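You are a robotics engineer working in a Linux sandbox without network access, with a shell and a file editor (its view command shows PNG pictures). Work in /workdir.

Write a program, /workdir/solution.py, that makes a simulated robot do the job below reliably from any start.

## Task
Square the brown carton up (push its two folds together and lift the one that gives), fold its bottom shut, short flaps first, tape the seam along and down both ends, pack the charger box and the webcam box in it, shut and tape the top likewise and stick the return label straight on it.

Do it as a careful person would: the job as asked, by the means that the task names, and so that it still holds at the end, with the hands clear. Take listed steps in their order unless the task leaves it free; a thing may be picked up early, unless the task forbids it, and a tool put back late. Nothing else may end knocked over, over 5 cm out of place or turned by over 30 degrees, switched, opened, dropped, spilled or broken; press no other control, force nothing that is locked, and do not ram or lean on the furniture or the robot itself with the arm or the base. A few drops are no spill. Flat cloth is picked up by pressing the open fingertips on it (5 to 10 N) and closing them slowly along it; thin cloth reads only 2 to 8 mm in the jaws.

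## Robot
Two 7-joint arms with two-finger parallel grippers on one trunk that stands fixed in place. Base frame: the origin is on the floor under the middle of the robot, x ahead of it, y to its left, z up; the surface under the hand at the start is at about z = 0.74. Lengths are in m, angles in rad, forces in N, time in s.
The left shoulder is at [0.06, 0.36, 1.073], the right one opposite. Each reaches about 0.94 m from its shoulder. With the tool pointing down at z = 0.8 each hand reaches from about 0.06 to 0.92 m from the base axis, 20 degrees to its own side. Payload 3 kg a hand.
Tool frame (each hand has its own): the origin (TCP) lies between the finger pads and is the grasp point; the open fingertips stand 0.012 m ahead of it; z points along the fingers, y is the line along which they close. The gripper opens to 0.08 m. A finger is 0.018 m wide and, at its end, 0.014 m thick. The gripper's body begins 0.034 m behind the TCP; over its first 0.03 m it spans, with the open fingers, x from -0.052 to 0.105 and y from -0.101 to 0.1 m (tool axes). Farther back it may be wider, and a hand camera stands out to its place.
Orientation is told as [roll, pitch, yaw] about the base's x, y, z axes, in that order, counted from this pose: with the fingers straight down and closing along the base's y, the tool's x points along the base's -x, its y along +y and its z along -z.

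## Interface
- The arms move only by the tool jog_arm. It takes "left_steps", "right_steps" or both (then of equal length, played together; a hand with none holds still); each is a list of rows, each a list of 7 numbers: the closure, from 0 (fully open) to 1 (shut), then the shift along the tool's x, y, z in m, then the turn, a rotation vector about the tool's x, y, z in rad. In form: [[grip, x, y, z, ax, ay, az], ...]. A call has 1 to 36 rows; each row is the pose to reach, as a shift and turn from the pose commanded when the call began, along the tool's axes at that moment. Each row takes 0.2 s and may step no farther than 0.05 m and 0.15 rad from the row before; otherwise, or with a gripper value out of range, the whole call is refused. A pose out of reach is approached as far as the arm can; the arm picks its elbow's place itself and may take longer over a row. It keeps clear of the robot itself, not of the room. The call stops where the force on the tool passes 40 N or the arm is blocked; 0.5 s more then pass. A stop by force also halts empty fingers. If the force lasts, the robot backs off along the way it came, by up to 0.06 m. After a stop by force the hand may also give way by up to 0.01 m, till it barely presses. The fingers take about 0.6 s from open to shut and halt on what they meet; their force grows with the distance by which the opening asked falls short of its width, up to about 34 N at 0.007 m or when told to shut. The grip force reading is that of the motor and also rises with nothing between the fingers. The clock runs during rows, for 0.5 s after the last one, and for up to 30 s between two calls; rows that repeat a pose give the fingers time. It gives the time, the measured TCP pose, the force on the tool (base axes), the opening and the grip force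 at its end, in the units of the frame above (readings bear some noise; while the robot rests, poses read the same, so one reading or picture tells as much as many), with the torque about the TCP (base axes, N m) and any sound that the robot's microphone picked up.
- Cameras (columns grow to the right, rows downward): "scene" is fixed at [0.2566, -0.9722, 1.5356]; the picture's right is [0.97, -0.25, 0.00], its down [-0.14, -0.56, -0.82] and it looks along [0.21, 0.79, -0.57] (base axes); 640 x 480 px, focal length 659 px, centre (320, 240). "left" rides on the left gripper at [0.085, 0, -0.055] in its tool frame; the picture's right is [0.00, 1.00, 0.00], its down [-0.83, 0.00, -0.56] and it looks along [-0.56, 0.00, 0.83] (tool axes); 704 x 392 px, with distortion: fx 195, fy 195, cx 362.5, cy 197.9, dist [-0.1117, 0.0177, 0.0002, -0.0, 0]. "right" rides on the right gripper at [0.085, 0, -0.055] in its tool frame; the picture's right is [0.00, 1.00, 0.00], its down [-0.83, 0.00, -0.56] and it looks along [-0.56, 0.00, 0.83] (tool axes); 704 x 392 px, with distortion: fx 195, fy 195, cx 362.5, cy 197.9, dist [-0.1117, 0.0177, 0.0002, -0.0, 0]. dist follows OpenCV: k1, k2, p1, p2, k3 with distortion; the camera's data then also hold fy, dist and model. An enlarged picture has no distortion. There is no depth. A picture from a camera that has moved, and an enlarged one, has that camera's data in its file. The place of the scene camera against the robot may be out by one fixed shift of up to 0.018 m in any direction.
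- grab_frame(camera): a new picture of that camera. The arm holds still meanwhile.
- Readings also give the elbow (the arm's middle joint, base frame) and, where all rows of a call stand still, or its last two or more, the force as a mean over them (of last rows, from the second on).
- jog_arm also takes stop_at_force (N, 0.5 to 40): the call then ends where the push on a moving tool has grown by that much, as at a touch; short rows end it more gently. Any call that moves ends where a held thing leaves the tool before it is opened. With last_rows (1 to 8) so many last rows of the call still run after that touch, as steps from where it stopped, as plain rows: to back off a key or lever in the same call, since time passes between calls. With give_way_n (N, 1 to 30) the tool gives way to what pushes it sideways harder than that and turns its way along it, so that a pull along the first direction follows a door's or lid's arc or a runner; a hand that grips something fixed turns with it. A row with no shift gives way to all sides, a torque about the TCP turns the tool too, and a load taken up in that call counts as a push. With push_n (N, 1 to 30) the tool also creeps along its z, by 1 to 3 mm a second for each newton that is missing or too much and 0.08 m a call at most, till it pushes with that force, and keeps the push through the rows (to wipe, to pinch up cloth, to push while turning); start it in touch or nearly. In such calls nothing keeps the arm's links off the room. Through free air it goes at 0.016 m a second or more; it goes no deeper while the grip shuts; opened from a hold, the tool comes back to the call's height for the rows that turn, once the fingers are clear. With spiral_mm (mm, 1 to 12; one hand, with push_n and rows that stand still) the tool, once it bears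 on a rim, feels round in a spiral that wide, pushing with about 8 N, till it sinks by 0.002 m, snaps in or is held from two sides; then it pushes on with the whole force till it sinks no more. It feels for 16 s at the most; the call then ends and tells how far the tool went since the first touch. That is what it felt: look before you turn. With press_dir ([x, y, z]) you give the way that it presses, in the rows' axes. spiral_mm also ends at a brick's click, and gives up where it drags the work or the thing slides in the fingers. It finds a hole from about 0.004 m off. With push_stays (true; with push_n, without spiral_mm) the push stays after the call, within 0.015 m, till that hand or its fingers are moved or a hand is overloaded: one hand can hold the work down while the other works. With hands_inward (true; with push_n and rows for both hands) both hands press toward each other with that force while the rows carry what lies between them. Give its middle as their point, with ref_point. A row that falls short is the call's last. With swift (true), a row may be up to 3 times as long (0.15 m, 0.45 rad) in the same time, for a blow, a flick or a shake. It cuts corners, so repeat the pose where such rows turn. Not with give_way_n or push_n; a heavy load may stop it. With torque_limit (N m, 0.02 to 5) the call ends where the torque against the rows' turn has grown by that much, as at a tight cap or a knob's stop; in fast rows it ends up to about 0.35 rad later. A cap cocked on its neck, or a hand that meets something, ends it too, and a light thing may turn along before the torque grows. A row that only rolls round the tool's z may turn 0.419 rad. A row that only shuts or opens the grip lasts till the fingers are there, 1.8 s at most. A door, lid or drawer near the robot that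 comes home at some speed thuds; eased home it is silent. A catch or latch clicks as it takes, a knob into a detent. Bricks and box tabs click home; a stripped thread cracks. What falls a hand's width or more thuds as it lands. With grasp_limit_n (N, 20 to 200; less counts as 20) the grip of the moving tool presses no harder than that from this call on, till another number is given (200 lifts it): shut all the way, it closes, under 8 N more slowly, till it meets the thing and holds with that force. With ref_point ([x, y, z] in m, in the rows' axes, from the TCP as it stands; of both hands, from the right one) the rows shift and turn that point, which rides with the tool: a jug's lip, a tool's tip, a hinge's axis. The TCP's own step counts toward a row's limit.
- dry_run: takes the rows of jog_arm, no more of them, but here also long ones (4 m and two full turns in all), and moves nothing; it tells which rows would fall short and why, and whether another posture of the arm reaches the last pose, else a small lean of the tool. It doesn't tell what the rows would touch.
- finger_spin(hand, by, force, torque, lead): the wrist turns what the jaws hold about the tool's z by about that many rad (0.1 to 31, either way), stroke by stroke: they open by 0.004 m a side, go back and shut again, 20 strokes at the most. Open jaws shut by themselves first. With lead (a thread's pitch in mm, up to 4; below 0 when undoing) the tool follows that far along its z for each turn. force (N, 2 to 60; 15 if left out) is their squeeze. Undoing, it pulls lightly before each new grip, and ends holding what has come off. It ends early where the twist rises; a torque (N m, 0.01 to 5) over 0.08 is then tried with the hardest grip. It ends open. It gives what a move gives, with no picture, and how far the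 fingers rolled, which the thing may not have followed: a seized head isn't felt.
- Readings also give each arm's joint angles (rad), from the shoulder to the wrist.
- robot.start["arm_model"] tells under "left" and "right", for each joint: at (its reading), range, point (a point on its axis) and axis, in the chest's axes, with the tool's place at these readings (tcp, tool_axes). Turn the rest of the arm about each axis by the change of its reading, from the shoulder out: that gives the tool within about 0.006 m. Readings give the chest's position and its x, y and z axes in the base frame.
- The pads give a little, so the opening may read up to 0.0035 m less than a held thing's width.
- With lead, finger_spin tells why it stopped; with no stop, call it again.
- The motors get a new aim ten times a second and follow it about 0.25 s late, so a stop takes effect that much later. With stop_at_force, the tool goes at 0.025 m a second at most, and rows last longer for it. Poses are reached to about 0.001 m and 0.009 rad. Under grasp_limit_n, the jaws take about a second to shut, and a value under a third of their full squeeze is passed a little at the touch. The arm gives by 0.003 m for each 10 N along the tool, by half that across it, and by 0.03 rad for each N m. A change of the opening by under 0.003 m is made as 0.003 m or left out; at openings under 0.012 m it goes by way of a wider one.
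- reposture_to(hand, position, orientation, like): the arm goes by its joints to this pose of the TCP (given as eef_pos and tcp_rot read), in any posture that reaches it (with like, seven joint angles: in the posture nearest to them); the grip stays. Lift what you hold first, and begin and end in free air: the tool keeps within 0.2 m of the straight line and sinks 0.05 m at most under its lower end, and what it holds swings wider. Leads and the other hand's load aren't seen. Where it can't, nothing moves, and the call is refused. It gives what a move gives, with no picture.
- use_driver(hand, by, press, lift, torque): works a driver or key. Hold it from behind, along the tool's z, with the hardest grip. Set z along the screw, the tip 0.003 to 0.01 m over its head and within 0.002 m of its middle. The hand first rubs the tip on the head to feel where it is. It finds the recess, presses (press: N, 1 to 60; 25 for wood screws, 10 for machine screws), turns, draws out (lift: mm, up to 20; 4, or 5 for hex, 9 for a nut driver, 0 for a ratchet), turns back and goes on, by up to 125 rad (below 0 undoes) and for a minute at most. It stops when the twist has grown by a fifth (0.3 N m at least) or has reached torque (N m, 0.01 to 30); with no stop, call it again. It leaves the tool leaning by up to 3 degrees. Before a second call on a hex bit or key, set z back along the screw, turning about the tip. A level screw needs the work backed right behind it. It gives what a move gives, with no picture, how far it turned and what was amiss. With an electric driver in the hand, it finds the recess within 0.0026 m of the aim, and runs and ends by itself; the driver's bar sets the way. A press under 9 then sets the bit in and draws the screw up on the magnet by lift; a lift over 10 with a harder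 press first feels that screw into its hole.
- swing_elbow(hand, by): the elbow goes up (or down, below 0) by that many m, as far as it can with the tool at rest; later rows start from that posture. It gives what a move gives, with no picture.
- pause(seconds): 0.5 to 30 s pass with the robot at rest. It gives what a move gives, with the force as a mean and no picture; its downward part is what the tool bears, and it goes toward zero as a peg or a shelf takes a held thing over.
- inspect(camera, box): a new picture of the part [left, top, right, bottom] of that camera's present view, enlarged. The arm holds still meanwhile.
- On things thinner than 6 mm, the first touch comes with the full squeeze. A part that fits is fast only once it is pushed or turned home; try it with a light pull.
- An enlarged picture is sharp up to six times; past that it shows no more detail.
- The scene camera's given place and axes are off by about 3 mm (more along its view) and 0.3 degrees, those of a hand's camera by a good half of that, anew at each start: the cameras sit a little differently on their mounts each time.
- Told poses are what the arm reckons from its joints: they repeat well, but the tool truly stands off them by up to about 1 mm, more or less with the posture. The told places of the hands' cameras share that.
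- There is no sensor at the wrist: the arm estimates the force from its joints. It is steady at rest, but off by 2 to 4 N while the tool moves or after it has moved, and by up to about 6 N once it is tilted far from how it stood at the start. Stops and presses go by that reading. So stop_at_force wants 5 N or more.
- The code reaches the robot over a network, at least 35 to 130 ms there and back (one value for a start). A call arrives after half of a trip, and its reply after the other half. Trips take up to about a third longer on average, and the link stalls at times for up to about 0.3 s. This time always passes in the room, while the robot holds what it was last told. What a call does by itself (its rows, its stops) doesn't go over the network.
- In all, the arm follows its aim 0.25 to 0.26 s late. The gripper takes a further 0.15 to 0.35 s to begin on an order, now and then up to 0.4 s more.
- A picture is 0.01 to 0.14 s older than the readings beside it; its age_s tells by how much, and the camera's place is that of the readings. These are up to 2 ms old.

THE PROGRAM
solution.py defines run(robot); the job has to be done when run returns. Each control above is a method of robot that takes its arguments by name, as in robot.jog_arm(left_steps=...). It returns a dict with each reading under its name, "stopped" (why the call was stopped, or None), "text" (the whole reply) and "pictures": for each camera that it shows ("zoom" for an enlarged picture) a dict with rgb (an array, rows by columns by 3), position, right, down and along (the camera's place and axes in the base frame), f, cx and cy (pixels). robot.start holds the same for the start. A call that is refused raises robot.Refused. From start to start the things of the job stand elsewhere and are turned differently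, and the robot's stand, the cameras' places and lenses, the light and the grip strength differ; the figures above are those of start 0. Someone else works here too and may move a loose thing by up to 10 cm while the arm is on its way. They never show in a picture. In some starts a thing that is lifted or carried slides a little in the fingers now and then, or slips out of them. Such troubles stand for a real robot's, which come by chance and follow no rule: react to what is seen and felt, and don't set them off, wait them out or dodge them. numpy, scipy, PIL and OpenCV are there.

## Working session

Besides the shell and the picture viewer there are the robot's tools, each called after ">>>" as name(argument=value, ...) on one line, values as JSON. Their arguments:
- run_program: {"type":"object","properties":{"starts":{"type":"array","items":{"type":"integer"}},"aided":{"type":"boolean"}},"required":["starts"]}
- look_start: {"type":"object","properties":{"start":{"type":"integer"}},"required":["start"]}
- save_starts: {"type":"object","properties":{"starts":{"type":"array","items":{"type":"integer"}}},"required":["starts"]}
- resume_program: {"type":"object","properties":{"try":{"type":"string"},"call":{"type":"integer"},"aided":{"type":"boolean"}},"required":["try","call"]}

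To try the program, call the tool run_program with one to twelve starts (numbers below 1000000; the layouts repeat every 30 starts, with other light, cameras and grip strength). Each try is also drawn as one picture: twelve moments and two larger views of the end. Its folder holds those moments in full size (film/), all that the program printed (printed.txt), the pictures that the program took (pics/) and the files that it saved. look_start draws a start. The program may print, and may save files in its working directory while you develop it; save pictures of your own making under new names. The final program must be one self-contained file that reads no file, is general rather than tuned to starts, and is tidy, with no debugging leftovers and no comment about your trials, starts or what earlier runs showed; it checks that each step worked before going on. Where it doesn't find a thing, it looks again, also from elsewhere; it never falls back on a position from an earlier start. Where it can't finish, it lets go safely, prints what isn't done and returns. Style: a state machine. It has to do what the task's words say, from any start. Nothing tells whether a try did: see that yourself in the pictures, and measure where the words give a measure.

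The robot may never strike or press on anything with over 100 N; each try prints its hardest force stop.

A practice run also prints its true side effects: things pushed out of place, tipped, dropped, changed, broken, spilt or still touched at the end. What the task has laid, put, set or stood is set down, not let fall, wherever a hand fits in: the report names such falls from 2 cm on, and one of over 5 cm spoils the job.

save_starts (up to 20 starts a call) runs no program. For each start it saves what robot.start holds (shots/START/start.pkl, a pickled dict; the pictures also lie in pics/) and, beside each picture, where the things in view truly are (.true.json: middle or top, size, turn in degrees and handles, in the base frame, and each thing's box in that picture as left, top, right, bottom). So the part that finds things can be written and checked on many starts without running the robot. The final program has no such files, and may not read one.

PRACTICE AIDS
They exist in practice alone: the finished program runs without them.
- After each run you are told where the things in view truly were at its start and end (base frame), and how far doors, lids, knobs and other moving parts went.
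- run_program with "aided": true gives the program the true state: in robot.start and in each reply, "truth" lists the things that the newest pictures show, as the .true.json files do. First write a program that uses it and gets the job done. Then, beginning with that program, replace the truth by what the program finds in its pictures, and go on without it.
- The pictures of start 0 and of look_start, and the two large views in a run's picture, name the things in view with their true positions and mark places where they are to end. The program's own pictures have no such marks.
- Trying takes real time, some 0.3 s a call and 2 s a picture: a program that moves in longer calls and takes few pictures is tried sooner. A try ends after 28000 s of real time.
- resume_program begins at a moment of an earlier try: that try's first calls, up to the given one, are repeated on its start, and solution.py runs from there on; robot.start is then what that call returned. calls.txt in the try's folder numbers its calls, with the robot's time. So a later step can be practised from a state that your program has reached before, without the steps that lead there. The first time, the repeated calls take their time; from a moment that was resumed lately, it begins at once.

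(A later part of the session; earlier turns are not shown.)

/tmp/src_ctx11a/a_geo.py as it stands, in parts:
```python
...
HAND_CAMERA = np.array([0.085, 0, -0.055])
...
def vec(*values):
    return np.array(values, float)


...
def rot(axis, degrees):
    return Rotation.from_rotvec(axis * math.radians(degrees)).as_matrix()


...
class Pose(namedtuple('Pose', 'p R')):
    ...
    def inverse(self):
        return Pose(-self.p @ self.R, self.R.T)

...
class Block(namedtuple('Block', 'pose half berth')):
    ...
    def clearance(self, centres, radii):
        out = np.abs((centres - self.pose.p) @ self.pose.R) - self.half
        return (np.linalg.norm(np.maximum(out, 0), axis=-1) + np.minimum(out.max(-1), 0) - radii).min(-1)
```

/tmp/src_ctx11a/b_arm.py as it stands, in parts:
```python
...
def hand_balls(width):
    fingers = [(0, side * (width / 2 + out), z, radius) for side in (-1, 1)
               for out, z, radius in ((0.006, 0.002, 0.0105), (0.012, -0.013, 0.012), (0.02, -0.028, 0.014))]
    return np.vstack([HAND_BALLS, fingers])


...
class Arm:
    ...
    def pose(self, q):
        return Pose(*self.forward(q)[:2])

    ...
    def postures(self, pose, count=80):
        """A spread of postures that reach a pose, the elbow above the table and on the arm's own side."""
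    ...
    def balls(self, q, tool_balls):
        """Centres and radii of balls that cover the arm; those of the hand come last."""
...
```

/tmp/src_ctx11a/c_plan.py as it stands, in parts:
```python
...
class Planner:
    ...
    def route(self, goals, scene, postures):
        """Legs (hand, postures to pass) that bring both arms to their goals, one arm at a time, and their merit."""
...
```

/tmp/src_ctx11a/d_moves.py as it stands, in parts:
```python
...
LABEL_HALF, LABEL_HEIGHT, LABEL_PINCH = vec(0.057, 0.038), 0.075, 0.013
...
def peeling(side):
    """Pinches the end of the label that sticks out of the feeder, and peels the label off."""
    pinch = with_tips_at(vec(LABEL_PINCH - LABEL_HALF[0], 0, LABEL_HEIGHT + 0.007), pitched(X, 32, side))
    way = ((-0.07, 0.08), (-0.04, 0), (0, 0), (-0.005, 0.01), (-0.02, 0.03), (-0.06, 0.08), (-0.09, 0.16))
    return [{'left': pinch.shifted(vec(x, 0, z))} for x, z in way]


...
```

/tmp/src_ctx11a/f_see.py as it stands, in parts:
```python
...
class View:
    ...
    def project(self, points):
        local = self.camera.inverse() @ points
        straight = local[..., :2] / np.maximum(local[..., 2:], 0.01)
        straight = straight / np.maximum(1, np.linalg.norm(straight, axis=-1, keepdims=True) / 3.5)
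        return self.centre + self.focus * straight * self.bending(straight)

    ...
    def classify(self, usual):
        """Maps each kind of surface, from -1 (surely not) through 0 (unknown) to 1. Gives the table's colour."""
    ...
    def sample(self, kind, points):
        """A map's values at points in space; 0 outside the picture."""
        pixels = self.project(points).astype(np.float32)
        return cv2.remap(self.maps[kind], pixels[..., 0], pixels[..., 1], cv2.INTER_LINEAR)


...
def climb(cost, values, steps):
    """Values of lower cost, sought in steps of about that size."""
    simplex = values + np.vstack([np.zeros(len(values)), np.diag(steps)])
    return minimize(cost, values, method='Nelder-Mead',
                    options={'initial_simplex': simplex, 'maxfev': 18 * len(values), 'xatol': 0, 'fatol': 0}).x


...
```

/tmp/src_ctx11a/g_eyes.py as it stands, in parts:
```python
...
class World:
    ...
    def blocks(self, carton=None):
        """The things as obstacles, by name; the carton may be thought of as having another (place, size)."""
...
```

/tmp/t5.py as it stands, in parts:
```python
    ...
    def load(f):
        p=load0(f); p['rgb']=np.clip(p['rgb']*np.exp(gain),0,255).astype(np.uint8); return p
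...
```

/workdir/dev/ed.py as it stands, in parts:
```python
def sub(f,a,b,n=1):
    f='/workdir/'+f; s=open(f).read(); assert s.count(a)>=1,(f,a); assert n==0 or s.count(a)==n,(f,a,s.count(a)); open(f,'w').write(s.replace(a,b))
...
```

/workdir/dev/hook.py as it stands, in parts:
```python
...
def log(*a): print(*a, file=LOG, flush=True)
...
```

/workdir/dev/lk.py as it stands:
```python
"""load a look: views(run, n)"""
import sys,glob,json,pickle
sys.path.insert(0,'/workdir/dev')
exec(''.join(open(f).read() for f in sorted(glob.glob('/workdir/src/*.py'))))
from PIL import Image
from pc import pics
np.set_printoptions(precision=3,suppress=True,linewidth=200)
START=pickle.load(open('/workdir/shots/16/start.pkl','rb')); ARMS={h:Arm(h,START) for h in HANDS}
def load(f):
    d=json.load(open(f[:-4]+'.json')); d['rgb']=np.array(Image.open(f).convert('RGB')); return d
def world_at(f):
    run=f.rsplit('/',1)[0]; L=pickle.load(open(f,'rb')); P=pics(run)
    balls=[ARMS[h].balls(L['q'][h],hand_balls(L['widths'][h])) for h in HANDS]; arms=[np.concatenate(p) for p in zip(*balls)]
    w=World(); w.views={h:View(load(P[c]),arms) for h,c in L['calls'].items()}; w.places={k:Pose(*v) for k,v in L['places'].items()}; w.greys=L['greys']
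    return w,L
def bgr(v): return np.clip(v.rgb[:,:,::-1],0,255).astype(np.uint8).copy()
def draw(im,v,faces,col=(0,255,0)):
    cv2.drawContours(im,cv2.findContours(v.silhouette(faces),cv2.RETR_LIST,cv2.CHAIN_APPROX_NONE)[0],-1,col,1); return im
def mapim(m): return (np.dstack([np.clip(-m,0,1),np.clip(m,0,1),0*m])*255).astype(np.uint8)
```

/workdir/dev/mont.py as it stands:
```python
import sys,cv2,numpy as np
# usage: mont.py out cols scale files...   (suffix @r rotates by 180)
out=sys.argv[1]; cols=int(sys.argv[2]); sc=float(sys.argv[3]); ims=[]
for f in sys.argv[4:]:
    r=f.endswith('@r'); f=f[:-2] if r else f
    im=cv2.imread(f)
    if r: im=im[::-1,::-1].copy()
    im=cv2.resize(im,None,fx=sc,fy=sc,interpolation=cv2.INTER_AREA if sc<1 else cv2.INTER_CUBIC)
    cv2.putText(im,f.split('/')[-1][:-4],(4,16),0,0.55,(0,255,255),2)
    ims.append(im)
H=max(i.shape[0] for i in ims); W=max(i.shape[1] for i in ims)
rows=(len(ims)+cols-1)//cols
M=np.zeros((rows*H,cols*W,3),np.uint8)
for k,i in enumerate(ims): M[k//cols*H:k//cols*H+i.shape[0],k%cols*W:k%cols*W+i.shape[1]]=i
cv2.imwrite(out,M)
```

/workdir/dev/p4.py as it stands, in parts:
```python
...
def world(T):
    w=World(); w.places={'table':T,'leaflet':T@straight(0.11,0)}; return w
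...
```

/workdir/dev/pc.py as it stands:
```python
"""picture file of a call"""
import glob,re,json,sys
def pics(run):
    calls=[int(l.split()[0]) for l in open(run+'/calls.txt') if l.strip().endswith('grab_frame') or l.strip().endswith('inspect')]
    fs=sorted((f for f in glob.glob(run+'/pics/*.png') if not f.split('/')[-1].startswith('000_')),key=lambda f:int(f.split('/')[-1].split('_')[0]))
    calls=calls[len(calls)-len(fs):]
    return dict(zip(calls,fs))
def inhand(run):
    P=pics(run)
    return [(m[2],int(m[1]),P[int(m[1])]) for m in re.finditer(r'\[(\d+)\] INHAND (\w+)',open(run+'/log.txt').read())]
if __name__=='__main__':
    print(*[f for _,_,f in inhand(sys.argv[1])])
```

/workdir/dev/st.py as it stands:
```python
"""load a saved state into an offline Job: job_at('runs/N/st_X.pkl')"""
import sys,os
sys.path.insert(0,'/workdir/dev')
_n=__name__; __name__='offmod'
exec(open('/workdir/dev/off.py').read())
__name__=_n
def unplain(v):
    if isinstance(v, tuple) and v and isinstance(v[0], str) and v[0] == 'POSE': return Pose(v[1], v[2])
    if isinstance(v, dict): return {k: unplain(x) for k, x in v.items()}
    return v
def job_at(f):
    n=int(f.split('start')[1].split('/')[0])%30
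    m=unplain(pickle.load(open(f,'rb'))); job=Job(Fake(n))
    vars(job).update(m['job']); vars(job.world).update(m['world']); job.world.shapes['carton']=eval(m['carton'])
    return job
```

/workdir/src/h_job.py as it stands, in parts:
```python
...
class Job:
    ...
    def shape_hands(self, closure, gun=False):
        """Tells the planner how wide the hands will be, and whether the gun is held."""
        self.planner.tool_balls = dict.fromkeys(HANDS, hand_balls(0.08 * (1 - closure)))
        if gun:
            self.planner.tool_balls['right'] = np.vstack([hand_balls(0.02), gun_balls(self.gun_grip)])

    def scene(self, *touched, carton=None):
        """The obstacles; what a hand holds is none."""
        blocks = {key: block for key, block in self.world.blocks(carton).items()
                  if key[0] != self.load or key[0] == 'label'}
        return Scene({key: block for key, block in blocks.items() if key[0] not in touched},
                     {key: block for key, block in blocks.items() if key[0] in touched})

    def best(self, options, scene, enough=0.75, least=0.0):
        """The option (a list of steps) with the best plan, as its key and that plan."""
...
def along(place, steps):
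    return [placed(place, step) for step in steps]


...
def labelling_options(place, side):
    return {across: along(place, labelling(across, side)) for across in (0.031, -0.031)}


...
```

View /tmp/m.png

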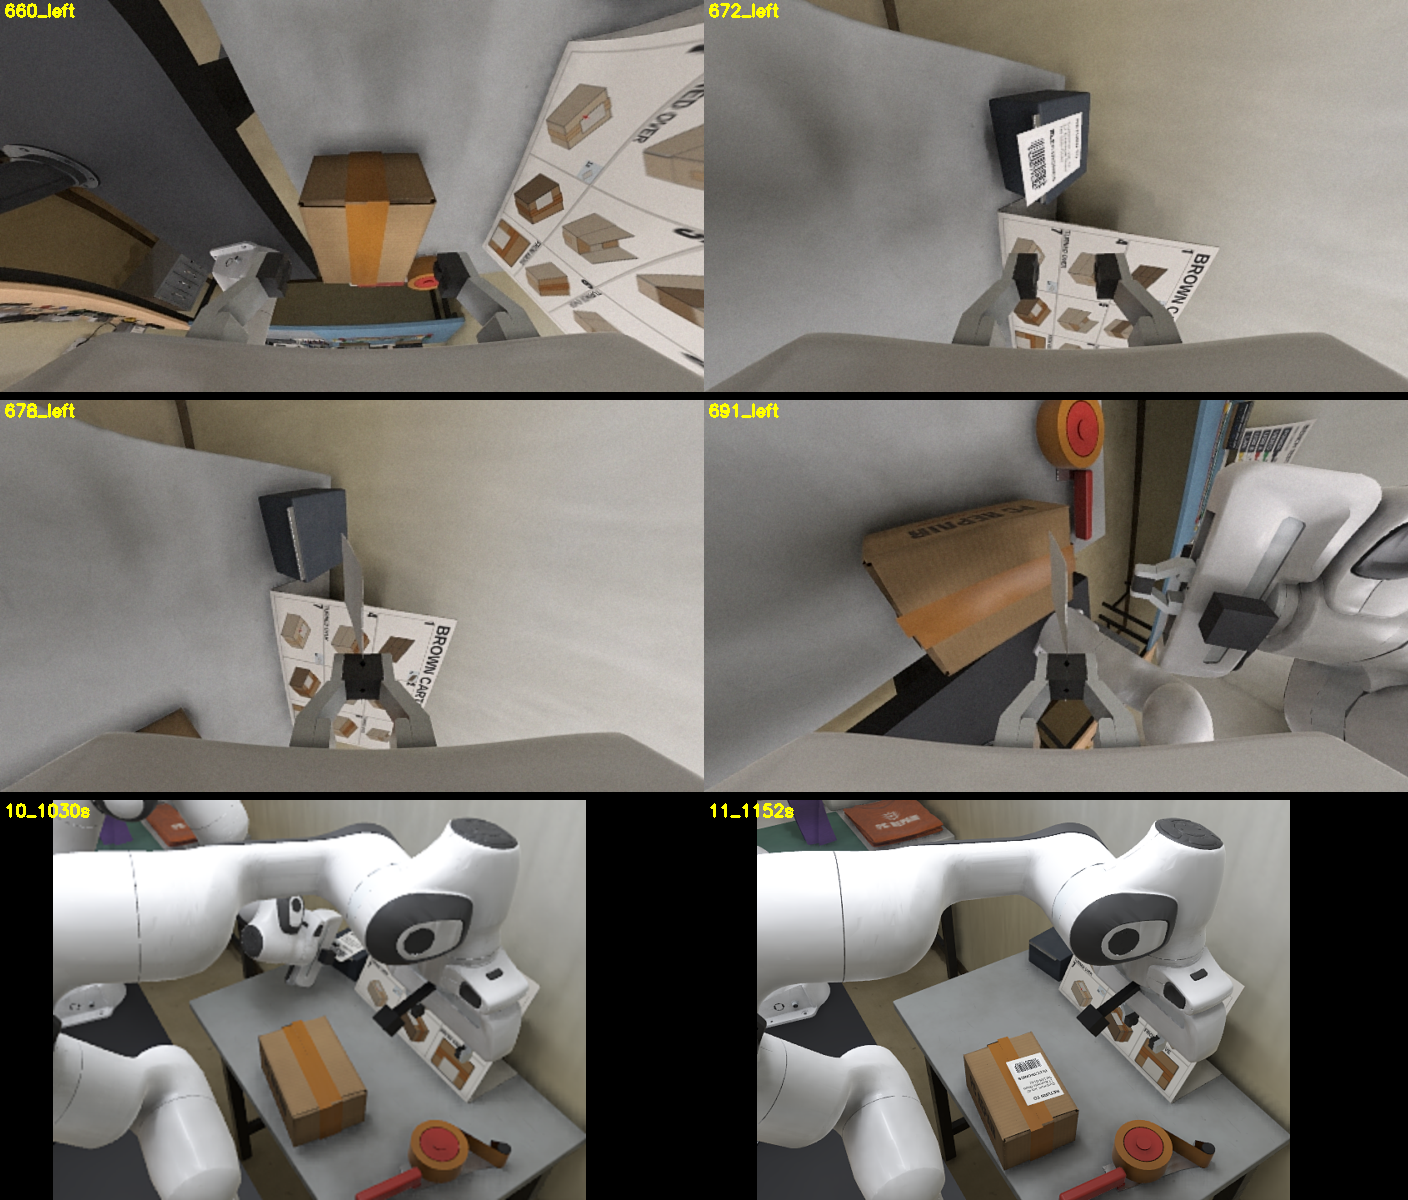

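```bash
cd /workdir; cat > /tmp/a.py <<'E'
exec(open('/workdir/dev/st.py').read())
for r in ('300020','300012','300028','300025','300016','300021','300022'):
    f=sorted(glob.glob(f'runs/076_start{r}/st_*_stick_label.pkl'))[0]; n=int(f.split('st_')[-1][:3])
    job=job_at(f); L=pickle.load(open(f'runs/076_start{r}/look_{n:03d}.pkl','rb'))
    place=job.world.places['carton']; side=job.label_side
    job.shape_hands(1); key,plan=job.best(labelling_options(place,side),job.scene('carton'))
    merit,legs=job.planner.route(plan.postures,job.scene(),L['q'])
    block=job.world.blocks()['carton',0]; arm=job.planner.arms['left']
    q=L['q']['left']; print(r,side,key,round(merit,2),q,plan.postures['left'])
    for hand,passing in legs:
        if hand!='left': continue
        for g in passing:
            way=np.linspace(q,g,9); q=g; c,rad=job.planner.balls('left',way)
            tips=np.array([arm.pose(w)@vec(0,0,0.113) for w in way])
            print('   hand',block.clearance(c,rad),'label tip',block.clearance(tips[:,None],0))
    steps=along(job.world.places['label'],peeling(side)); print('  peel',[round(float(block.clearance(s['left']@hand_balls(0.03)[:,:3],hand_balls(0.03)[:,3])),3) for s in steps])
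E
OMP_NUM_THREADS=1 python /tmp/a.py; grep -h "stick_label carton" runs/076*/printed.txt
```

```text
300020 1 0.031 1.0 [ 0.73 -0.03 -0.1   2.48 -1.76  0.67  0.73] [-0.23  0.65  1.26  2.21  0.07  0.2  -2.62]
   hand [0.17 0.16 0.15 0.13 0.11 0.09 0.08 0.05 0.03] label tip [0.27 0.24 0.22 0.19 0.16 0.13 0.1  0.07 0.04]
   hand [0.03 0.02 0.02 0.03 0.04 0.06 0.08 0.09 0.11] label tip [ 0.04  0.01 -0.03 -0.04 -0.05 -0.03 -0.    0.03  0.07]
  peel [0.137, 0.108, 0.124, 0.125, 0.127, 0.14, 0.169]
300012 1 0.031 1.0 [ 0.84 -0.14  0.09  2.61 -1.5   0.86  0.74] [-0.18  0.64  1.2   2.15  0.12  0.21 -2.64]
   hand [0.12 0.12 0.11 0.11 0.1  0.08 0.05 0.03 0.02] label tip [0.19 0.17 0.15 0.13 0.11 0.09 0.07 0.04 0.01]
   hand [0.02 0.02 0.03 0.03 0.05 0.06 0.08 0.1  0.11] label tip [ 0.01 -0.02 -0.04 -0.03 -0.04 -0.02  0.    0.03  0.07]
  peel [0.084, 0.052, 0.064, 0.068, 0.077, 0.086, 0.122]
300028 -1 0.031 1.0 [ 0.49 -0.31  0.03  2.75 -2.29  0.41 -2.17] [-0.06  0.74  1.13  1.96  0.07  0.39  0.41]
   hand [0.21 0.21 0.18 0.15 0.13 0.12 0.11 0.11 0.09] label tip [0.28 0.27 0.25 0.23 0.2  0.18 0.15 0.12 0.08]
   hand [0.09 0.07 0.05 0.05 0.06 0.07 0.09 0.1  0.11] label tip [ 0.08  0.05  0.01 -0.02 -0.03 -0.02  0.01  0.03  0.07]
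  peel [0.168, 0.151, 0.158, 0.158, 0.159, 0.169, 0.215]
300025 1 0.031 1.0 [ 0.68 -0.07 -0.07  2.52 -1.98  0.54  0.8 ] [-0.35  0.62  1.36  2.32  0.1   0.15 -2.63]
   hand [0.16 0.14 0.13 0.12 0.1  0.09 0.06 0.04 0.02] label tip [0.24 0.21 0.18 0.16 0.13 0.1  0.07 0.04 0.02]
   hand [0.02 0.02 0.02 0.03 0.04 0.06 0.08 0.09 0.11] label tip [ 0.02 -0.01 -0.03 -0.04 -0.05 -0.03  0.    0.03  0.07]
  peel [0.125, 0.083, 0.092, 0.095, 0.101, 0.127, 0.155]
300016 1 0.031 1.0 [-0.18 -0.23  0.56  2.61 -2.34  0.33  1.09] [-0.14  0.84  1.16  1.89 -0.08  0.47 -2.68]
   hand [0.26 0.24 0.22 0.2  0.19 0.17 0.16 0.14 0.12] label tip [0.33 0.3  0.27 0.24 0.21 0.18 0.14 0.11 0.08]
   hand [0.12 0.1  0.09 0.09 0.1  0.1  0.11 0.11 0.11] label tip [0.08 0.04 0.01 0.   0.01 0.02 0.03 0.05 0.07]
  peel [0.22, 0.196, 0.207, 0.207, 0.209, 0.221, 0.26]
300021 1 0.031 1.0 [-0.1   0.17  0.63  2.27 -1.87  0.63  0.66] [ 0.06  0.87  1.04  1.69 -0.03  0.53 -2.7 ]
   hand [0.23 0.21 0.2  0.19 0.18 0.17 0.15 0.13 0.11] label tip [0.33 0.3  0.27 0.24 0.21 0.17 0.14 0.1  0.07]
   hand [0.11 0.1  0.1  0.1  0.1  0.11 0.12 0.11 0.11] label tip [0.07 0.03 0.   0.01 0.02 0.03 0.04 0.05 0.07]
  peel [0.198, 0.178, 0.19, 0.193, 0.197, 0.203, 0.226]
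300022 1 0.031 1.0 [ 0.37 -0.13  0.12  2.56 -2.22  0.42  0.93] [-0.06  0.8   1.09  1.84  0.03  0.46 -2.73]
   hand [0.22 0.21 0.2  0.18 0.16 0.14 0.13 0.1  0.08] label tip [0.27 0.25 0.23 0.2  0.18 0.15 0.12 0.09 0.06]
   hand [0.08 0.07 0.06 0.06 0.07 0.08 0.1  0.1  0.11] label tip [ 0.06  0.03 -0.   -0.03 -0.02 -0.01  0.01  0.04  0.07]
  peel [0.187, 0.154, 0.162, 0.163, 0.167, 0.187, 0.224]
@ 600 738 stick_label carton moved [  8. -24.] 0.93
633 stick_label carton moved [ -8. -46.] 0.94
596 stick_label carton moved [ -8. -38.] 0.83
586 stick_label carton moved [  7. -38.] 0.86
```

```bash
cd /workdir; python - <<'E'
import sys,glob,pickle
sys.path.insert(0,'dev')
from pc import pics
out=[]
for r in ('300012','300020','300025','300016'):
    run=f'runs/076_start{r}'; P=pics(run)
    n=int(sorted(glob.glob(run+'/st_*_stick_label.pkl'))[0].split('st_')[-1][:3])
    L=[pickle.load(open(f,'rb')) for f in sorted(glob.glob(run+'/look_*.pkl')) if int(f[-7:-4])>n]
    out+= [P[L[0]['calls']['left']],P[L[0]['calls']['right']]]
import subprocess
subprocess.run(['python','dev/mont.py','/tmp/m.png','2','0.9',*out])
E
```

```text
(no output)
```

View /tmp/m.png

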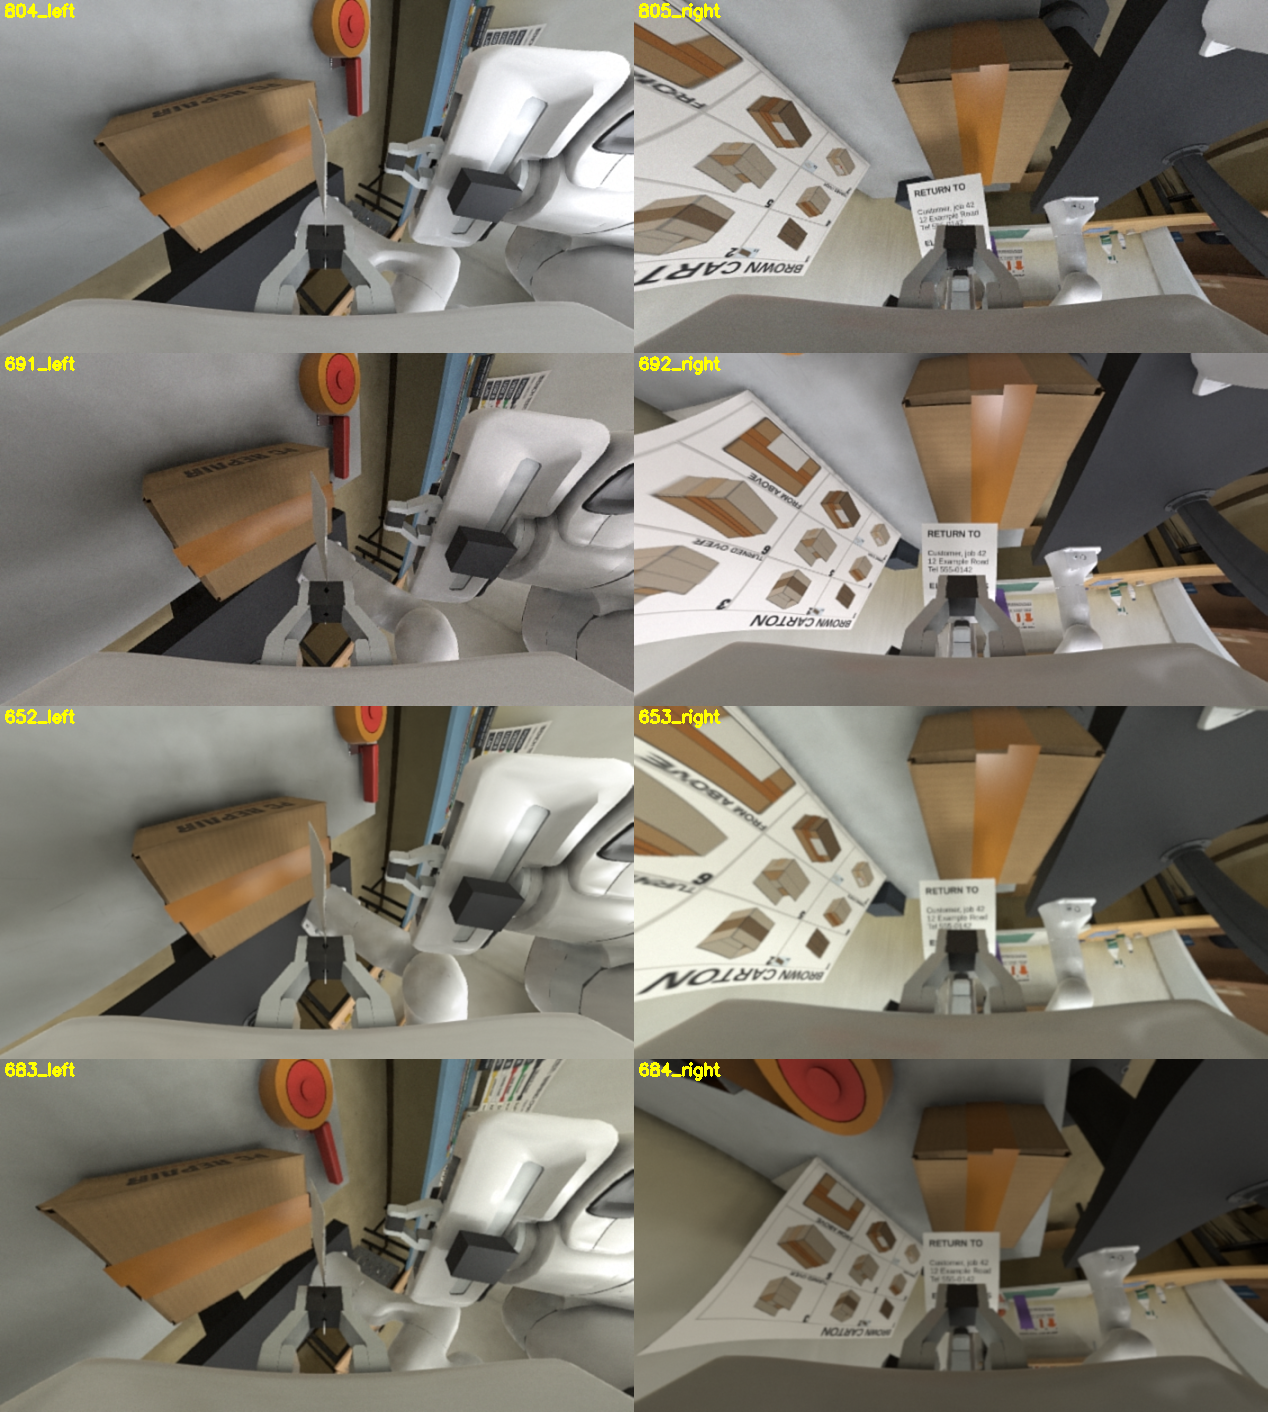

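```bash
cd /workdir; cat src/f_see.py
```

```text
# ---------------------------------------------------------------- seeing

class View:
    """A picture of a hand's camera. Colours are told against the grey of the table top."""

    def __init__(self, picture, arms):
        self.camera = Pose(vec(*picture['position']),
                           np.column_stack([picture['right'], picture['down'], picture['along']]))
        self.focus, self.centre = vec(picture['f'], picture['fy']), vec(picture['cx'], picture['cy'])
        self.bend = picture['dist'][:2]
        self.rgb = cv2.GaussianBlur(picture['rgb'].astype(np.float32), (0, 0), 0.7) + 2
        self.size = self.rgb.shape[1::-1]
        rows, columns = np.indices(self.rgb.shape[:2])
        bent = (np.dstack([columns, rows]) - self.centre) / self.focus
        straight = bent
        for _ in range(12):
            straight = 0.3 * straight + 0.7 * bent / self.bending(straight)
        rays = np.dstack([straight, np.ones(rows.shape)]) @ self.camera.R.T
        self.rays = (rays / np.linalg.norm(rays, axis=2, keepdims=True)).astype(np.float32)
        self.open = ~self.hidden_by(*arms)
        self.on_table = self.rays[..., 2] < -0.6
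        self.maps = {}

    def bending(self, points):
        square = (points * points).sum(-1, keepdims=True)
        return 1 + square * (self.bend[0] + square * self.bend[1])

    def project(self, points):
        local = self.camera.inverse() @ points
        straight = local[..., :2] / np.maximum(local[..., 2:], 0.01)
        straight = straight / np.maximum(1, np.linalg.norm(straight, axis=-1, keepdims=True) / 3.5)
        return self.centre + self.focus * straight * self.bending(straight)

    def hidden_by(self, centres, radii):
        offsets = centres - self.camera.p
        distances = np.linalg.norm(offsets, axis=1)
        apart = distances > radii + 0.02
        toward = (offsets / distances[:, None])[apart].astype(np.float32)
        covered = (self.rays[::4, ::4] @ toward.T > np.sqrt(1 - (radii / distances)[apart] ** 2)).any(2)
        return cv2.resize(cv2.dilate(covered.astype(np.uint8), np.ones((3, 3))), self.size) > 0

    def silhouette(self, faces):
        mask = np.zeros(self.open.shape, np.uint8)
        for outline in np.round(self.project(faces) * 16).astype(np.int32):
            cv2.fillPoly(mask, [outline], 1, cv2.LINE_8, 4)
        return mask

    def housing_colour(self):
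        """The log colour of the gripper's own housing. Over a bare top it is nearly that of the table."""
        return np.median(np.log(self.rgb[345:385, 250:470]), (0, 1)) + vec(0.03, 0.05, 0.05)

    def table_colour(self, usual):
        """The log colour that the table top has, or would have, at each pixel."""
        logs = np.log(self.rgb)
        tint = logs[..., [0, 2]] - logs[..., 1:2]
        grey = area = self.on_table & self.open & (self.rgb[..., 1] > 50)
        middle = usual[[0, 2]] - usual[1]
        for reach in (0.06, 0.05, 0.05):
            grey = area & (np.linalg.norm(tint - middle, axis=2) < reach)
            if grey.sum() < 3000:
                return np.broadcast_to(usual, logs.shape), usual
            middle = np.median(tint[grey], 0)
        level = np.median(logs[grey, 1])
        field = np.full(grey.shape, level, np.float32)
        for above in (0.2, 0.12, 0.1):
            off = logs[..., 1] - field
            weight = (grey & (off < above) & (off > -0.3)).astype(np.float32)
            field = (smooth(weight * logs[..., 1]) + 0.01 * level) / (smooth(weight) + 0.01)
        cast = vec(middle[0], 0, middle[1])
        return field[..., None] + cast, level + cast

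    def classify(self, usual):
        """Maps each kind of surface, from -1 (surely not) through 0 (unknown) to 1. Gives the table's colour."""
        reference, usual = self.table_colour(usual)
        logs = (np.log(self.rgb) - reference).astype(np.float32)
        red, green, blue = np.where(self.rgb > 250, logs.max(2, keepdims=True), logs).transpose(2, 0, 1)
        redness, blueness = red - green, blue - green
        tint = np.hypot(redness, blueness)
        warmth, blush = 1.45 * redness - 2.15 * blueness, redness + 0.68 * blueness
        lit = (self.rgb[..., 1] - 14) / 8
        white = np.minimum((green - 0.14) / 0.1, (0.16 - tint) / 0.04)
        dark = np.minimum((-0.4 - green) / 0.25, (-0.08 - warmth) / 0.15)
        grey = np.minimum((0.1 - tint) / 0.05, (green + 0.7) / 0.2)
        cream = np.minimum.reduce([(redness - blueness - 0.035) / 0.03, (green + 0.3) / 0.2, (0.2 - tint) / 0.05])
        kinds = {'card': np.minimum.reduce([(warmth - 0.5) / 0.4, (0.3 - blush) / 0.1, lit]),
                 'tape': np.minimum((warmth - 1.6) / 0.3, lit),
                 'roll': np.minimum.reduce([(warmth - 0.6) / 0.5, (0.4 - blush) / 0.2, lit]),
                 'red': np.minimum((blush - 0.4) / 0.35, lit),
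                 'teal': np.maximum(np.minimum((-redness - 0.18) / 0.15, lit), np.minimum((green - 0.1) / 0.1, 0)),
                 'white': white, 'feeder': np.maximum(dark, white), 'paper': np.maximum(cream, white),
                 'grey': np.maximum(grey, -0.15)}
        for kind, values in kinds.items():
            values = np.clip(values, -1, 1)
            if kind in ('card', 'roll', 'paper', 'feeder', 'white'):
                values = np.where(self.on_table, values, np.clip(values, -0.1 if kind == 'paper' else -1, 0.1))
            elif kind == 'grey':
                values = np.where(self.rays[..., 2] < -0.65, values, -0.15)
            self.maps[kind] = values * self.open
        self.maps['warmth'] = warmth
        return usual

    def evidence(self, kind, faces):
        mask = self.silhouette(faces)
        return cv2.mean(self.maps[kind], mask)[0] * cv2.countNonZero(mask)

    def sample(self, kind, points):
        """A map's values at points in space; 0 outside the picture."""
        pixels = self.project(points).astype(np.float32)
        return cv2.remap(self.maps[kind], pixels[..., 0], pixels[..., 1], cv2.INTER_LINEAR)


def smooth(image):
    small = cv2.resize(image, None, fx=0.125, fy=0.125, interpolation=cv2.INTER_AREA)
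    return cv2.resize(cv2.GaussianBlur(small, (0, 0), 5), image.shape[::-1])


def quad(*corners):
    corners = np.array(corners, float)
    shares = np.linspace(0, 1, 6, endpoint=False)[:, None, None]
    return (corners + shares * (np.roll(corners, -1, 0) - corners)).swapaxes(0, 1).reshape(1, -1, 3)


def plate(x0, x1, y0, y1, z):
    return quad((x0, y0, z), (x1, y0, z), (x1, y1, z), (x0, y1, z))


def disc(x, y, z, radius):
    return np.array([[(x + radius * cosd(angle), y + radius * sind(angle), z) for angle in range(0, 360, 15)]])


def prism(face, height, every=6):
    """A level plate or disc with the sides that reach from it down by a height."""
    rim = face[0, ::every]
    sides = [quad(a, b, b - height * Z, a - height * Z) for a, b in zip(rim, np.roll(rim, -1, 0))]
    return np.vstack([face, *sides])


class Shape(namedtuple('Shape', 'parts turns extras size', defaults=[(), None])):
    """What a thing looks like: parts(*extras) gives (kind of surface, faces) pairs in the thing's frame.

    It is sought in the given turns against the table. Extras are further measures, each as (usual value, spread).
    The carton's shapes have a size: half its extent in x and in y, and its height.
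    """

    @property
    def usual_parts(self):
        return self.parts(*(usual for usual, _ in self.extras))


Sight = namedtuple('Sight', 'place extras match')


def climb(cost, values, steps):
    """Values of lower cost, sought in steps of about that size."""
    simplex = values + np.vstack([np.zeros(len(values)), np.diag(steps)])
    return minimize(cost, values, method='Nelder-Mead',
                    options={'initial_simplex': simplex, 'maxfev': 18 * len(values), 'xatol': 0, 'fatol': 0}).x


def fit(views, shape, start, steps, rounds):
    """Climbs from (x, y, yaw, *extras) to where the shape covers the most of its colours."""
    usual, spread = np.reshape(shape.extras, (-1, 2)).T

    def cost(values):
        return -evidence(views, shape, values) + 30 * (((values[3:] - usual) / spread) ** 2).sum()
    values = vec(*start)
    for shrink in (1, 0.4, 0.15)[:rounds]:
        values = climb(cost, values, shrink * vec(*steps, *spread))
    return -cost(values), values


def evidence(views, shape, values):
    place = spot(*values[:3])
    return sum(view.evidence(kind, place @ faces) for kind, faces in shape.parts(*values[3:]) for view in views)


def match(views, shape, place, extras):
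    """Near 1 where the shape is filled with its colours and they end at its outline; 0 if it is out of sight."""
    inside, around = [], []
    for kind, faces in shape.parts(*extras):
        area = seen = 0
        for view in views:
            mask = view.silhouette(place @ faces)
            rim = cv2.dilate(mask, np.ones((13, 13))) > cv2.dilate(mask, np.ones((3, 3)))
            inside.append(view.maps[kind][(mask > 0) & view.open & view.on_table])
            around.append(view.maps[kind][rim & view.open & view.on_table])
            area, seen = area + mask.sum(), seen + np.count_nonzero(inside[-1])
        if seen < max(50, area / 5):
            return 0.0
    inside, around = np.concatenate(inside), np.concatenate(around)
    return (inside > 0).sum() / np.count_nonzero(inside) - (around > 0).sum() / max(len(around), 50)


def likely_places(views, shape, area, count=6):
    """Rough places (x, y, yaw) where the shape's plan covers the most of its colours, as seen from above."""
    cell = max(0.005, max(np.ptp(faces[..., :2]) for _, faces in shape.usual_parts) / 50)
    x, y = (np.arange(-half, half, cell) for half in area.half[:2])
    ground = area.pose @ np.dstack([*np.meshgrid(x, y), np.zeros((len(y), len(x)))]) * (1, 1, 0) + TABLE_Z * Z
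    layers = [(faces, sum(view.sample(kind, ground + np.median(faces[..., 2]) * Z) for view in views))
              for kind, faces in shape.usual_parts]
    found = []
    for turn in shape.turns:
        total = 0
        for faces, seen in layers:
            plan = np.zeros((81, 81), np.float32)
            for outline in np.round((faces @ rot(Z, turn).T)[..., :2] / cell + 40).astype(np.int32):
                cv2.fillPoly(plan, [outline], 1)
            total = total + cv2.filter2D(seen, -1, plan, borderType=cv2.BORDER_CONSTANT)
        for peak in np.argwhere((total == cv2.dilate(total, np.ones((15, 15)))) & (total > max(0, total.max() / 2))):
            found.append((total[tuple(peak)], *ground[tuple(peak)][:2], area.pose.yaw + turn))
    chosen = []
    for _, *place in sorted(found, reverse=True):
        if all(math.dist(place[:2], other[:2]) > 0.04 or abs(wrap(place[2] - other[2])) > 25 for other in chosen):
            chosen.append(place)
    return chosen[:count]


def locate(views, shape, area, expected=None):
    """Where a thing lies: near the expected place, or else anywhere in the area."""
    usual = [value for value, _ in shape.extras]

    def sight(starts):
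        rough = [fit(views, shape, start, (0.012, 0.012, 7), 1) for start in starts]
        _, values = fit(views, shape, max(rough, key=lambda result: result[0])[1], (0.004, 0.004, 2), 3)
        place = spot(*values[:3])
        return Sight(place, values[3:], match(views, shape, place, values[3:]))
    best = Sight(None, None, 0.0)
    if expected is not None:
        best = sight([(*expected.p[:2], expected.yaw, *usual)])
        if best.match > 0.7 and best.place.gap_to(expected)[0] < 0.02:
            return best
    starts = [(*place, *usual) for place in likely_places(views, shape, area)]
    return max([best, sight(starts)], key=lambda found: found.match) if starts else best


def slid(along, across, droop):
    """Where the gun is against where it was gripped, once it has slid and pivoted between the fingers."""
    R = rot(Y, droop)
    return Pose(GUN_GRIP.p - R @ GUN_GRIP.p + vec(along, 0, across), R)


def locate_held_gun(view, gripped):
    """How the gun has slid from the pose in which it was gripped, and the share of its shape that has its colours."""
    spread = vec(0.006, 0.003, 8)

    def cost(values):
        pose = gripped @ slid(*values)
        return 30 * ((values / spread) ** 2).sum() - sum(view.evidence(kind, pose @ faces) for kind, faces in HELD_GUN)
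    values = min((vec(0, 0, droop) for droop in range(-6, 19, 2)), key=cost)
    for shrink in (0.5, 0.2, 0.1):
        values = climb(cost, values, shrink * spread)
    inside = np.concatenate([view.maps[kind][(view.silhouette(gripped @ slid(*values) @ faces) > 0) & view.open]
                             for kind, faces in HELD_GUN])
    return slid(*values), (inside > 0).sum() / max(len(inside), 500)


# ---------------------------------------------------------------- what the things look like

def rigid(*parts):
    return lambda: parts


def lying_carton(angle):
    """The squared carton on its long wall, open toward the robot."""
    reach = LONG_WALL / 2 + FLAP
    upper = vec(0, -WIDTH * cosd(angle), WIDTH * sind(angle) + BOARD)
    corners = [vec(0, -END, 0), vec(0, END, 0), vec(0, END, BOARD) + upper, vec(0, -END, BOARD) + upper]
    return [('card', np.vstack([quad(a - reach * X, a + reach * X, b + reach * X, b - reach * X)
                                for a, b in zip(corners, corners[1:] + corners[:1])]))]


def standing_carton(top, closed, near, far, left, right):
    """The carton with its long flaps' creases at that height and its upper flaps folded in by these angles."""
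    faces = [plate(-SIDE, SIDE, -END, END, 0)] if closed else []
    for out, along, angle, crease in ((-SIDE * X, END * Y, near, top), (SIDE * X, END * Y, far, top),
                                      (END * Y, SIDE * X, left, top - BOARD), (-END * Y, SIDE * X, right, top - BOARD)):
        hinge, span = out + crease * Z, along - 1.5 * BOARD * unit(along)
        edge = hinge + FLAP * (cosd(angle) * Z - sind(angle) * unit(out))
        faces += [quad(out - along, out + along, hinge + along, hinge - along),
                  quad(hinge - span, hinge + span, edge + span, edge - span)]
    return [('card', np.vstack(faces))]


def lying(angle):
    return Shape(lying_carton, range(-60, 61, 15), ((angle, 15),),
                 (TUBE / 2, END + 0.01 + WIDTH * cosd(angle), WIDTH * sind(angle) + 0.01))


def standing(upright, long, short):
    """The carton upright or bottom up, its upper flaps folded in by about these (angle, spread)."""
    crease = UPRIGHT if upright else BOTTOM_UP
    size = SIDE + FLAP * max(0, -sind(long[0])), END, crease + BOARD + FLAP * max(cosd(long[0]), cosd(short[0]))
    return Shape(lambda *angles: standing_carton(crease, upright, *angles), range(-60, 61, 15),
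                 (long, long, short, short), size)


UNFOLDED, SPREAD, SPRUNG, LEVEL, TAPED = (0, 6), (-52, 15), (53, 12), (88, 5), (90, 1)


def parcel(kind, length, width, height):
    top = plate(-length / 2, length / 2, -width / 2, width / 2, height)
    return Shape(rigid((kind, top if kind == 'white' else prism(top, height))), range(0, 180, 15))


TABLE_TOP = plate(-0.275, 0.275, -0.4, 0.4, 0)
TABLE = Shape(rigid(('grey', TABLE_TOP)), range(-70, 71, 10))
LEAFLET_TOP = vec(0.116, 0, 0.28)
LEAFLET = Shape(rigid(('paper', quad(-0.21 * Y, 0.21 * Y, 0.21 * Y + LEAFLET_TOP, -0.21 * Y + LEAFLET_TOP))),
                (-15, 0, 15))
FLAT_CARTON = Shape(rigid(('card', plate(-0.1265, 0.1265, -0.185, 0.185, 0.006))), range(-60, 61, 10), size=FLAT)
GUN = Shape(rigid(('roll', np.vstack([disc(*ROLL, z, 0.055) for z in (0.005, 0.03, 0.052)])),
                  *[('red', prism(plate(-0.058, 0.069, -0.01, 0.01, 0.045), 0.03)),
                    ('red', disc(*ROLL, 0.052, 0.037))] * 2), range(0, 360, 10))
HELD_GUN = [('tape', prism(disc(*ROLL, 0.053, 0.056), 0.048, 2)),
            ('red', prism(plate(-0.06, 0.069, -0.008, 0.008, 0.045), 0.032))]
HANDLE_TOP = plate(-0.02, 0, -0.006, 0.006, 0.046)
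LABEL_FACE = plate(-0.057, 0.057, -0.038, 0.038, LABEL_HEIGHT)
FEEDER = Shape(rigid(('feeder', prism(plate(-0.022, 0.081, -0.056, 0.056, 0.07), 0.07))), range(-60, 61, 15))
LABEL = Shape(rigid(*FEEDER.usual_parts, *[('white', LABEL_FACE)] * 2), FEEDER.turns)
STUCK_LABEL = Shape(rigid(('white', plate(-0.038, 0.038, -0.057, 0.057, LID))), range(0, 180, 15))
```

```bash
cd /workdir; cat > /tmp/a.py <<'E'
exec(open('/workdir/dev/lk.py').read())
rows=[];D=[]
for f in sorted(glob.glob('runs/0[5-7]*/st_*_stick_label.pkl')):
    run=f.rsplit('/',1)[0]; n=int(f.split('st_')[-1][:3])
    ls=[g for g in sorted(glob.glob(run+'/look_*.pkl')) if int(g[-7:-4])>n]
    ls=[g for g in ls if pickle.load(open(g,'rb'))['state']=='stick_label']
    if not ls: continue
    try: w,L=world_at(ls[-1])
    except Exception as e: print(run,e); continue
    if 'right' not in w.views: continue
    v=w.views['right']; T=ARMS['left'].pose(L['q']['left'])
    # better: left camera pose
    c=w.views['left'].camera; R=np.column_stack([(0,1,0),(-0.83,0,-0.56),(-0.56,0,0.83)]); R=Rotation.from_matrix(R).as_matrix()
    T=c@Pose(HAND_CAMERA,R).inverse()
    s=np.sign(T.R[:,0]@w.places['carton'].R[:,0])
    x,z=np.meshgrid(np.arange(-0.07,0.07,0.0007)*s,np.arange(0.15,0.0,-0.0007))
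    px=v.project(T@np.dstack([x,0*x,z])).astype(np.float32)
    im=cv2.remap(bgr(v),px[...,0],px[...,1],cv2.INTER_LINEAR)
    cv2.rectangle(im,(int(0.032/0.0007),int(0.037/0.0007)),(int(0.108/0.0007),int(0.151/0.0007)),(0,255,0),1)
    cv2.putText(im,run[5:].replace('_start',' '),(2,12),0,0.45,(0,255,255)); rows.append(im); D.append((run,ls[-1],tuple(T)))
pickle.dump(D,open('/tmp/labels.pkl','wb'))
while len(rows)%7: rows.append(0*rows[0])
cv2.imwrite('/tmp/m.png',np.vstack([np.hstack(rows[i:i+7]) for i in range(0,len(rows),7)]))
E
OMP_NUM_THREADS=1 python /tmp/a.py
```

```text
(no output)
```

View /tmp/m.png

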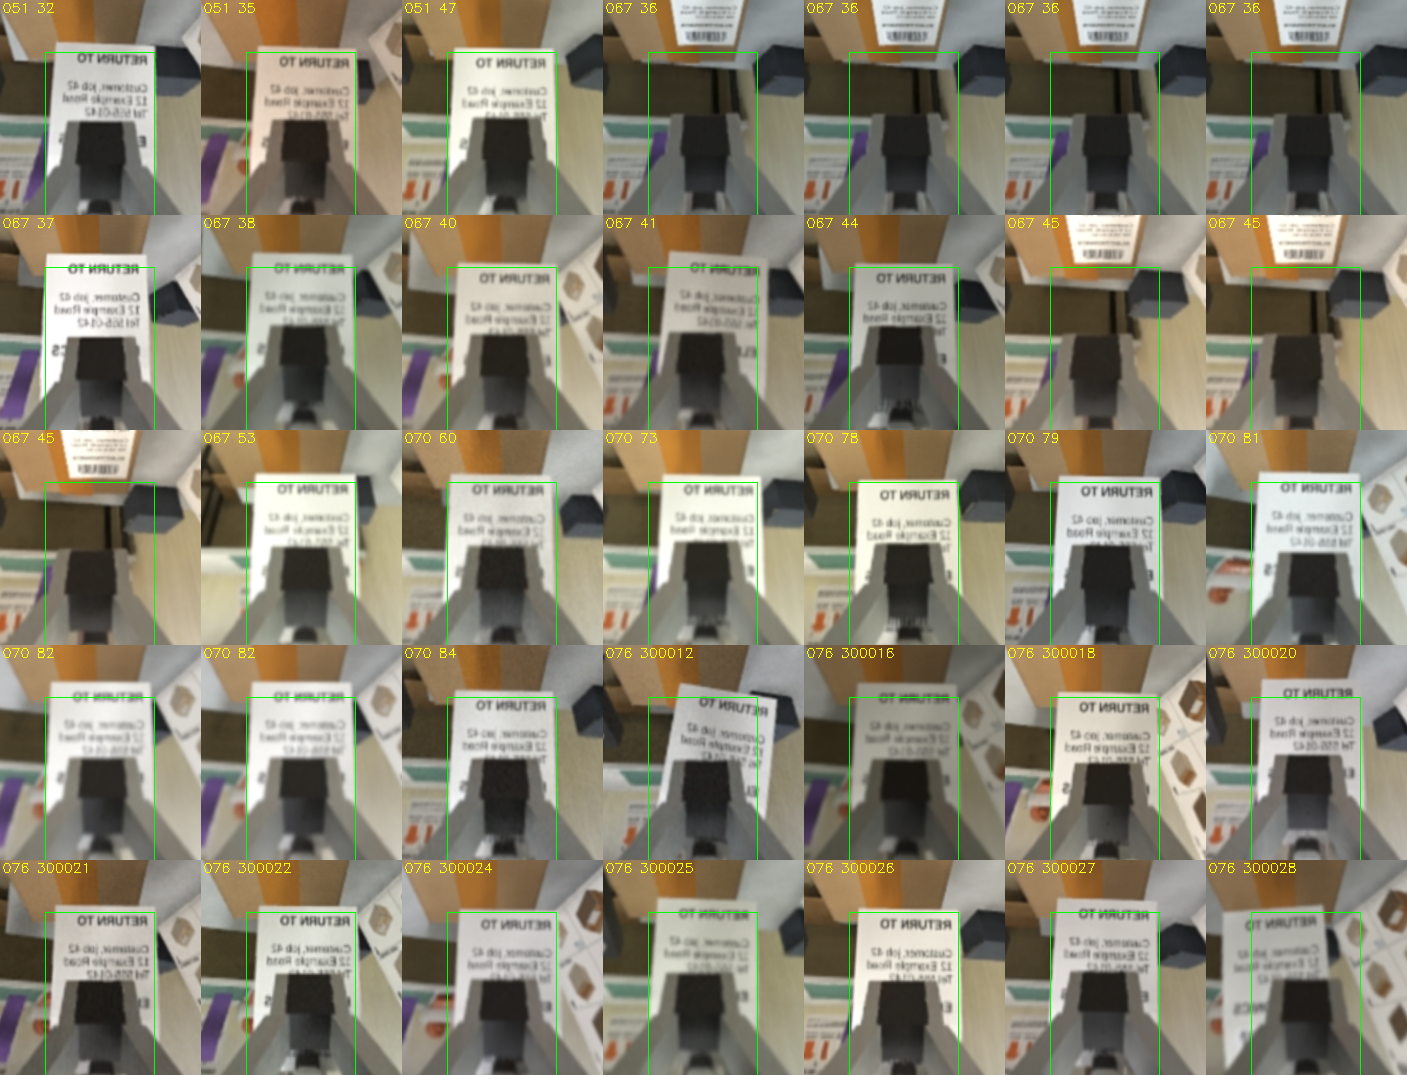

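```bash
cd /workdir; cp -r src /tmp/src_ctx12a; cat dev/ed.py; python - <<'E'
import sys; sys.path.insert(0,'dev')
from ed import *
sub('f_see.py',"        self.maps['warmth'] = warmth\n","        self.maps.update(warmth=warmth, blue=blue)\n")
sub('f_see.py','''# ---------------------------------------------------------------- what the things look like
''','''def locate_held_label(view, tool):
    """How many degrees the label is turned between the fingers, and how clearly its bright edges stand out."""
    length, half = 2 * LABEL_HALF[0], LABEL_HALF[1]
    edges = vec(*[((x, 0, length), Z) for x in np.linspace(-0.85, 0.85, 16) * half],
                *[((side * half, 0, z), side * X) for z in np.linspace(0.55, 0.95, 8) * length for side in (-1, 1)])
    pairs = edges[:, 0] + np.multiply.outer((-0.003, 0.003), edges[:, 1])

    def cost(values):
        inside, outside = view.sample('blue', tool @ Pose(values[1:], rot(Y, values[0])) @ pairs)
        return 0.01 * ((values[1:] / 0.01) ** 2).sum() - np.tanh((inside - outside) / 0.4).mean()
    values = min((vec(twist, x, 0, z) for twist in range(-24, 25, 2) for x in (-0.004, 0, 0.004)
                  for z in (-0.004, 0, 0.004, 0.008)), key=cost)
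    for shrink in (1, 0.4):
        values = climb(cost, values, shrink * vec(2, 0.003, 0.005, 0.003))
    return values[0], -cost(values)


# ---------------------------------------------------------------- what the things look like
''')
E
cat > /tmp/b.py <<'E'
exec(open('/workdir/dev/lk.py').read())
import time
for run,f,T in pickle.load(open('/tmp/labels.pkl','rb')):
    w,L=world_at(f); w.classify(); T=Pose(*T); t=time.time()
    tw,m=locate_held_label(w.views['right'],T)
    s=np.sign(T.R[:,0]@w.places['carton'].R[:,0])
    lab=[l.split()[-1][:5] for l in open(run+'/log.txt') if 'CHECK label' in l]
    print(run[5:],f'{tw*s:5.1f} {m:.2f} {time.time()-t:.1f}s',lab)
E
OMP_NUM_THREADS=1 python /tmp/b.py
```

```text
def sub(f,a,b,n=1):
    f='/workdir/'+f; s=open(f).read(); assert s.count(a)>=1,(f,a); assert n==0 or s.count(a)==n,(f,a,s.count(a)); open(f,'w').write(s.replace(a,b))
def between(f,a,b,new):
    f='/workdir/'+f; s=open(f).read(); i=s.index(a); j=s.index(b,i) if b else len(s); open(f,'w').write(s[:i]+new+s[j:])Traceback (most recent call last):
  File "<stdin>", line 3, in <module>
  File "/workdir/dev/ed.py", line 2, in sub
    f='/workdir/'+f; s=open(f).read(); assert s.count(a)>=1,(f,a); assert n==0 or s.count(a)==n,(f,a,s.count(a)); open(f,'w').write(s.replace(a,b))
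                       ~~~~^^^
FileNotFoundError: [Errno 2] No such file or directory: '/workdir/f_see.py'
Traceback (most recent call last):
  File "/tmp/b.py", line 5, in <module>
    tw,m=locate_held_label(w.views['right'],T)
         ^^^^^^^^^^^^^^^^^
NameError: name 'locate_held_label' is not defined. Did you mean: 'locate_held_gun'?
```

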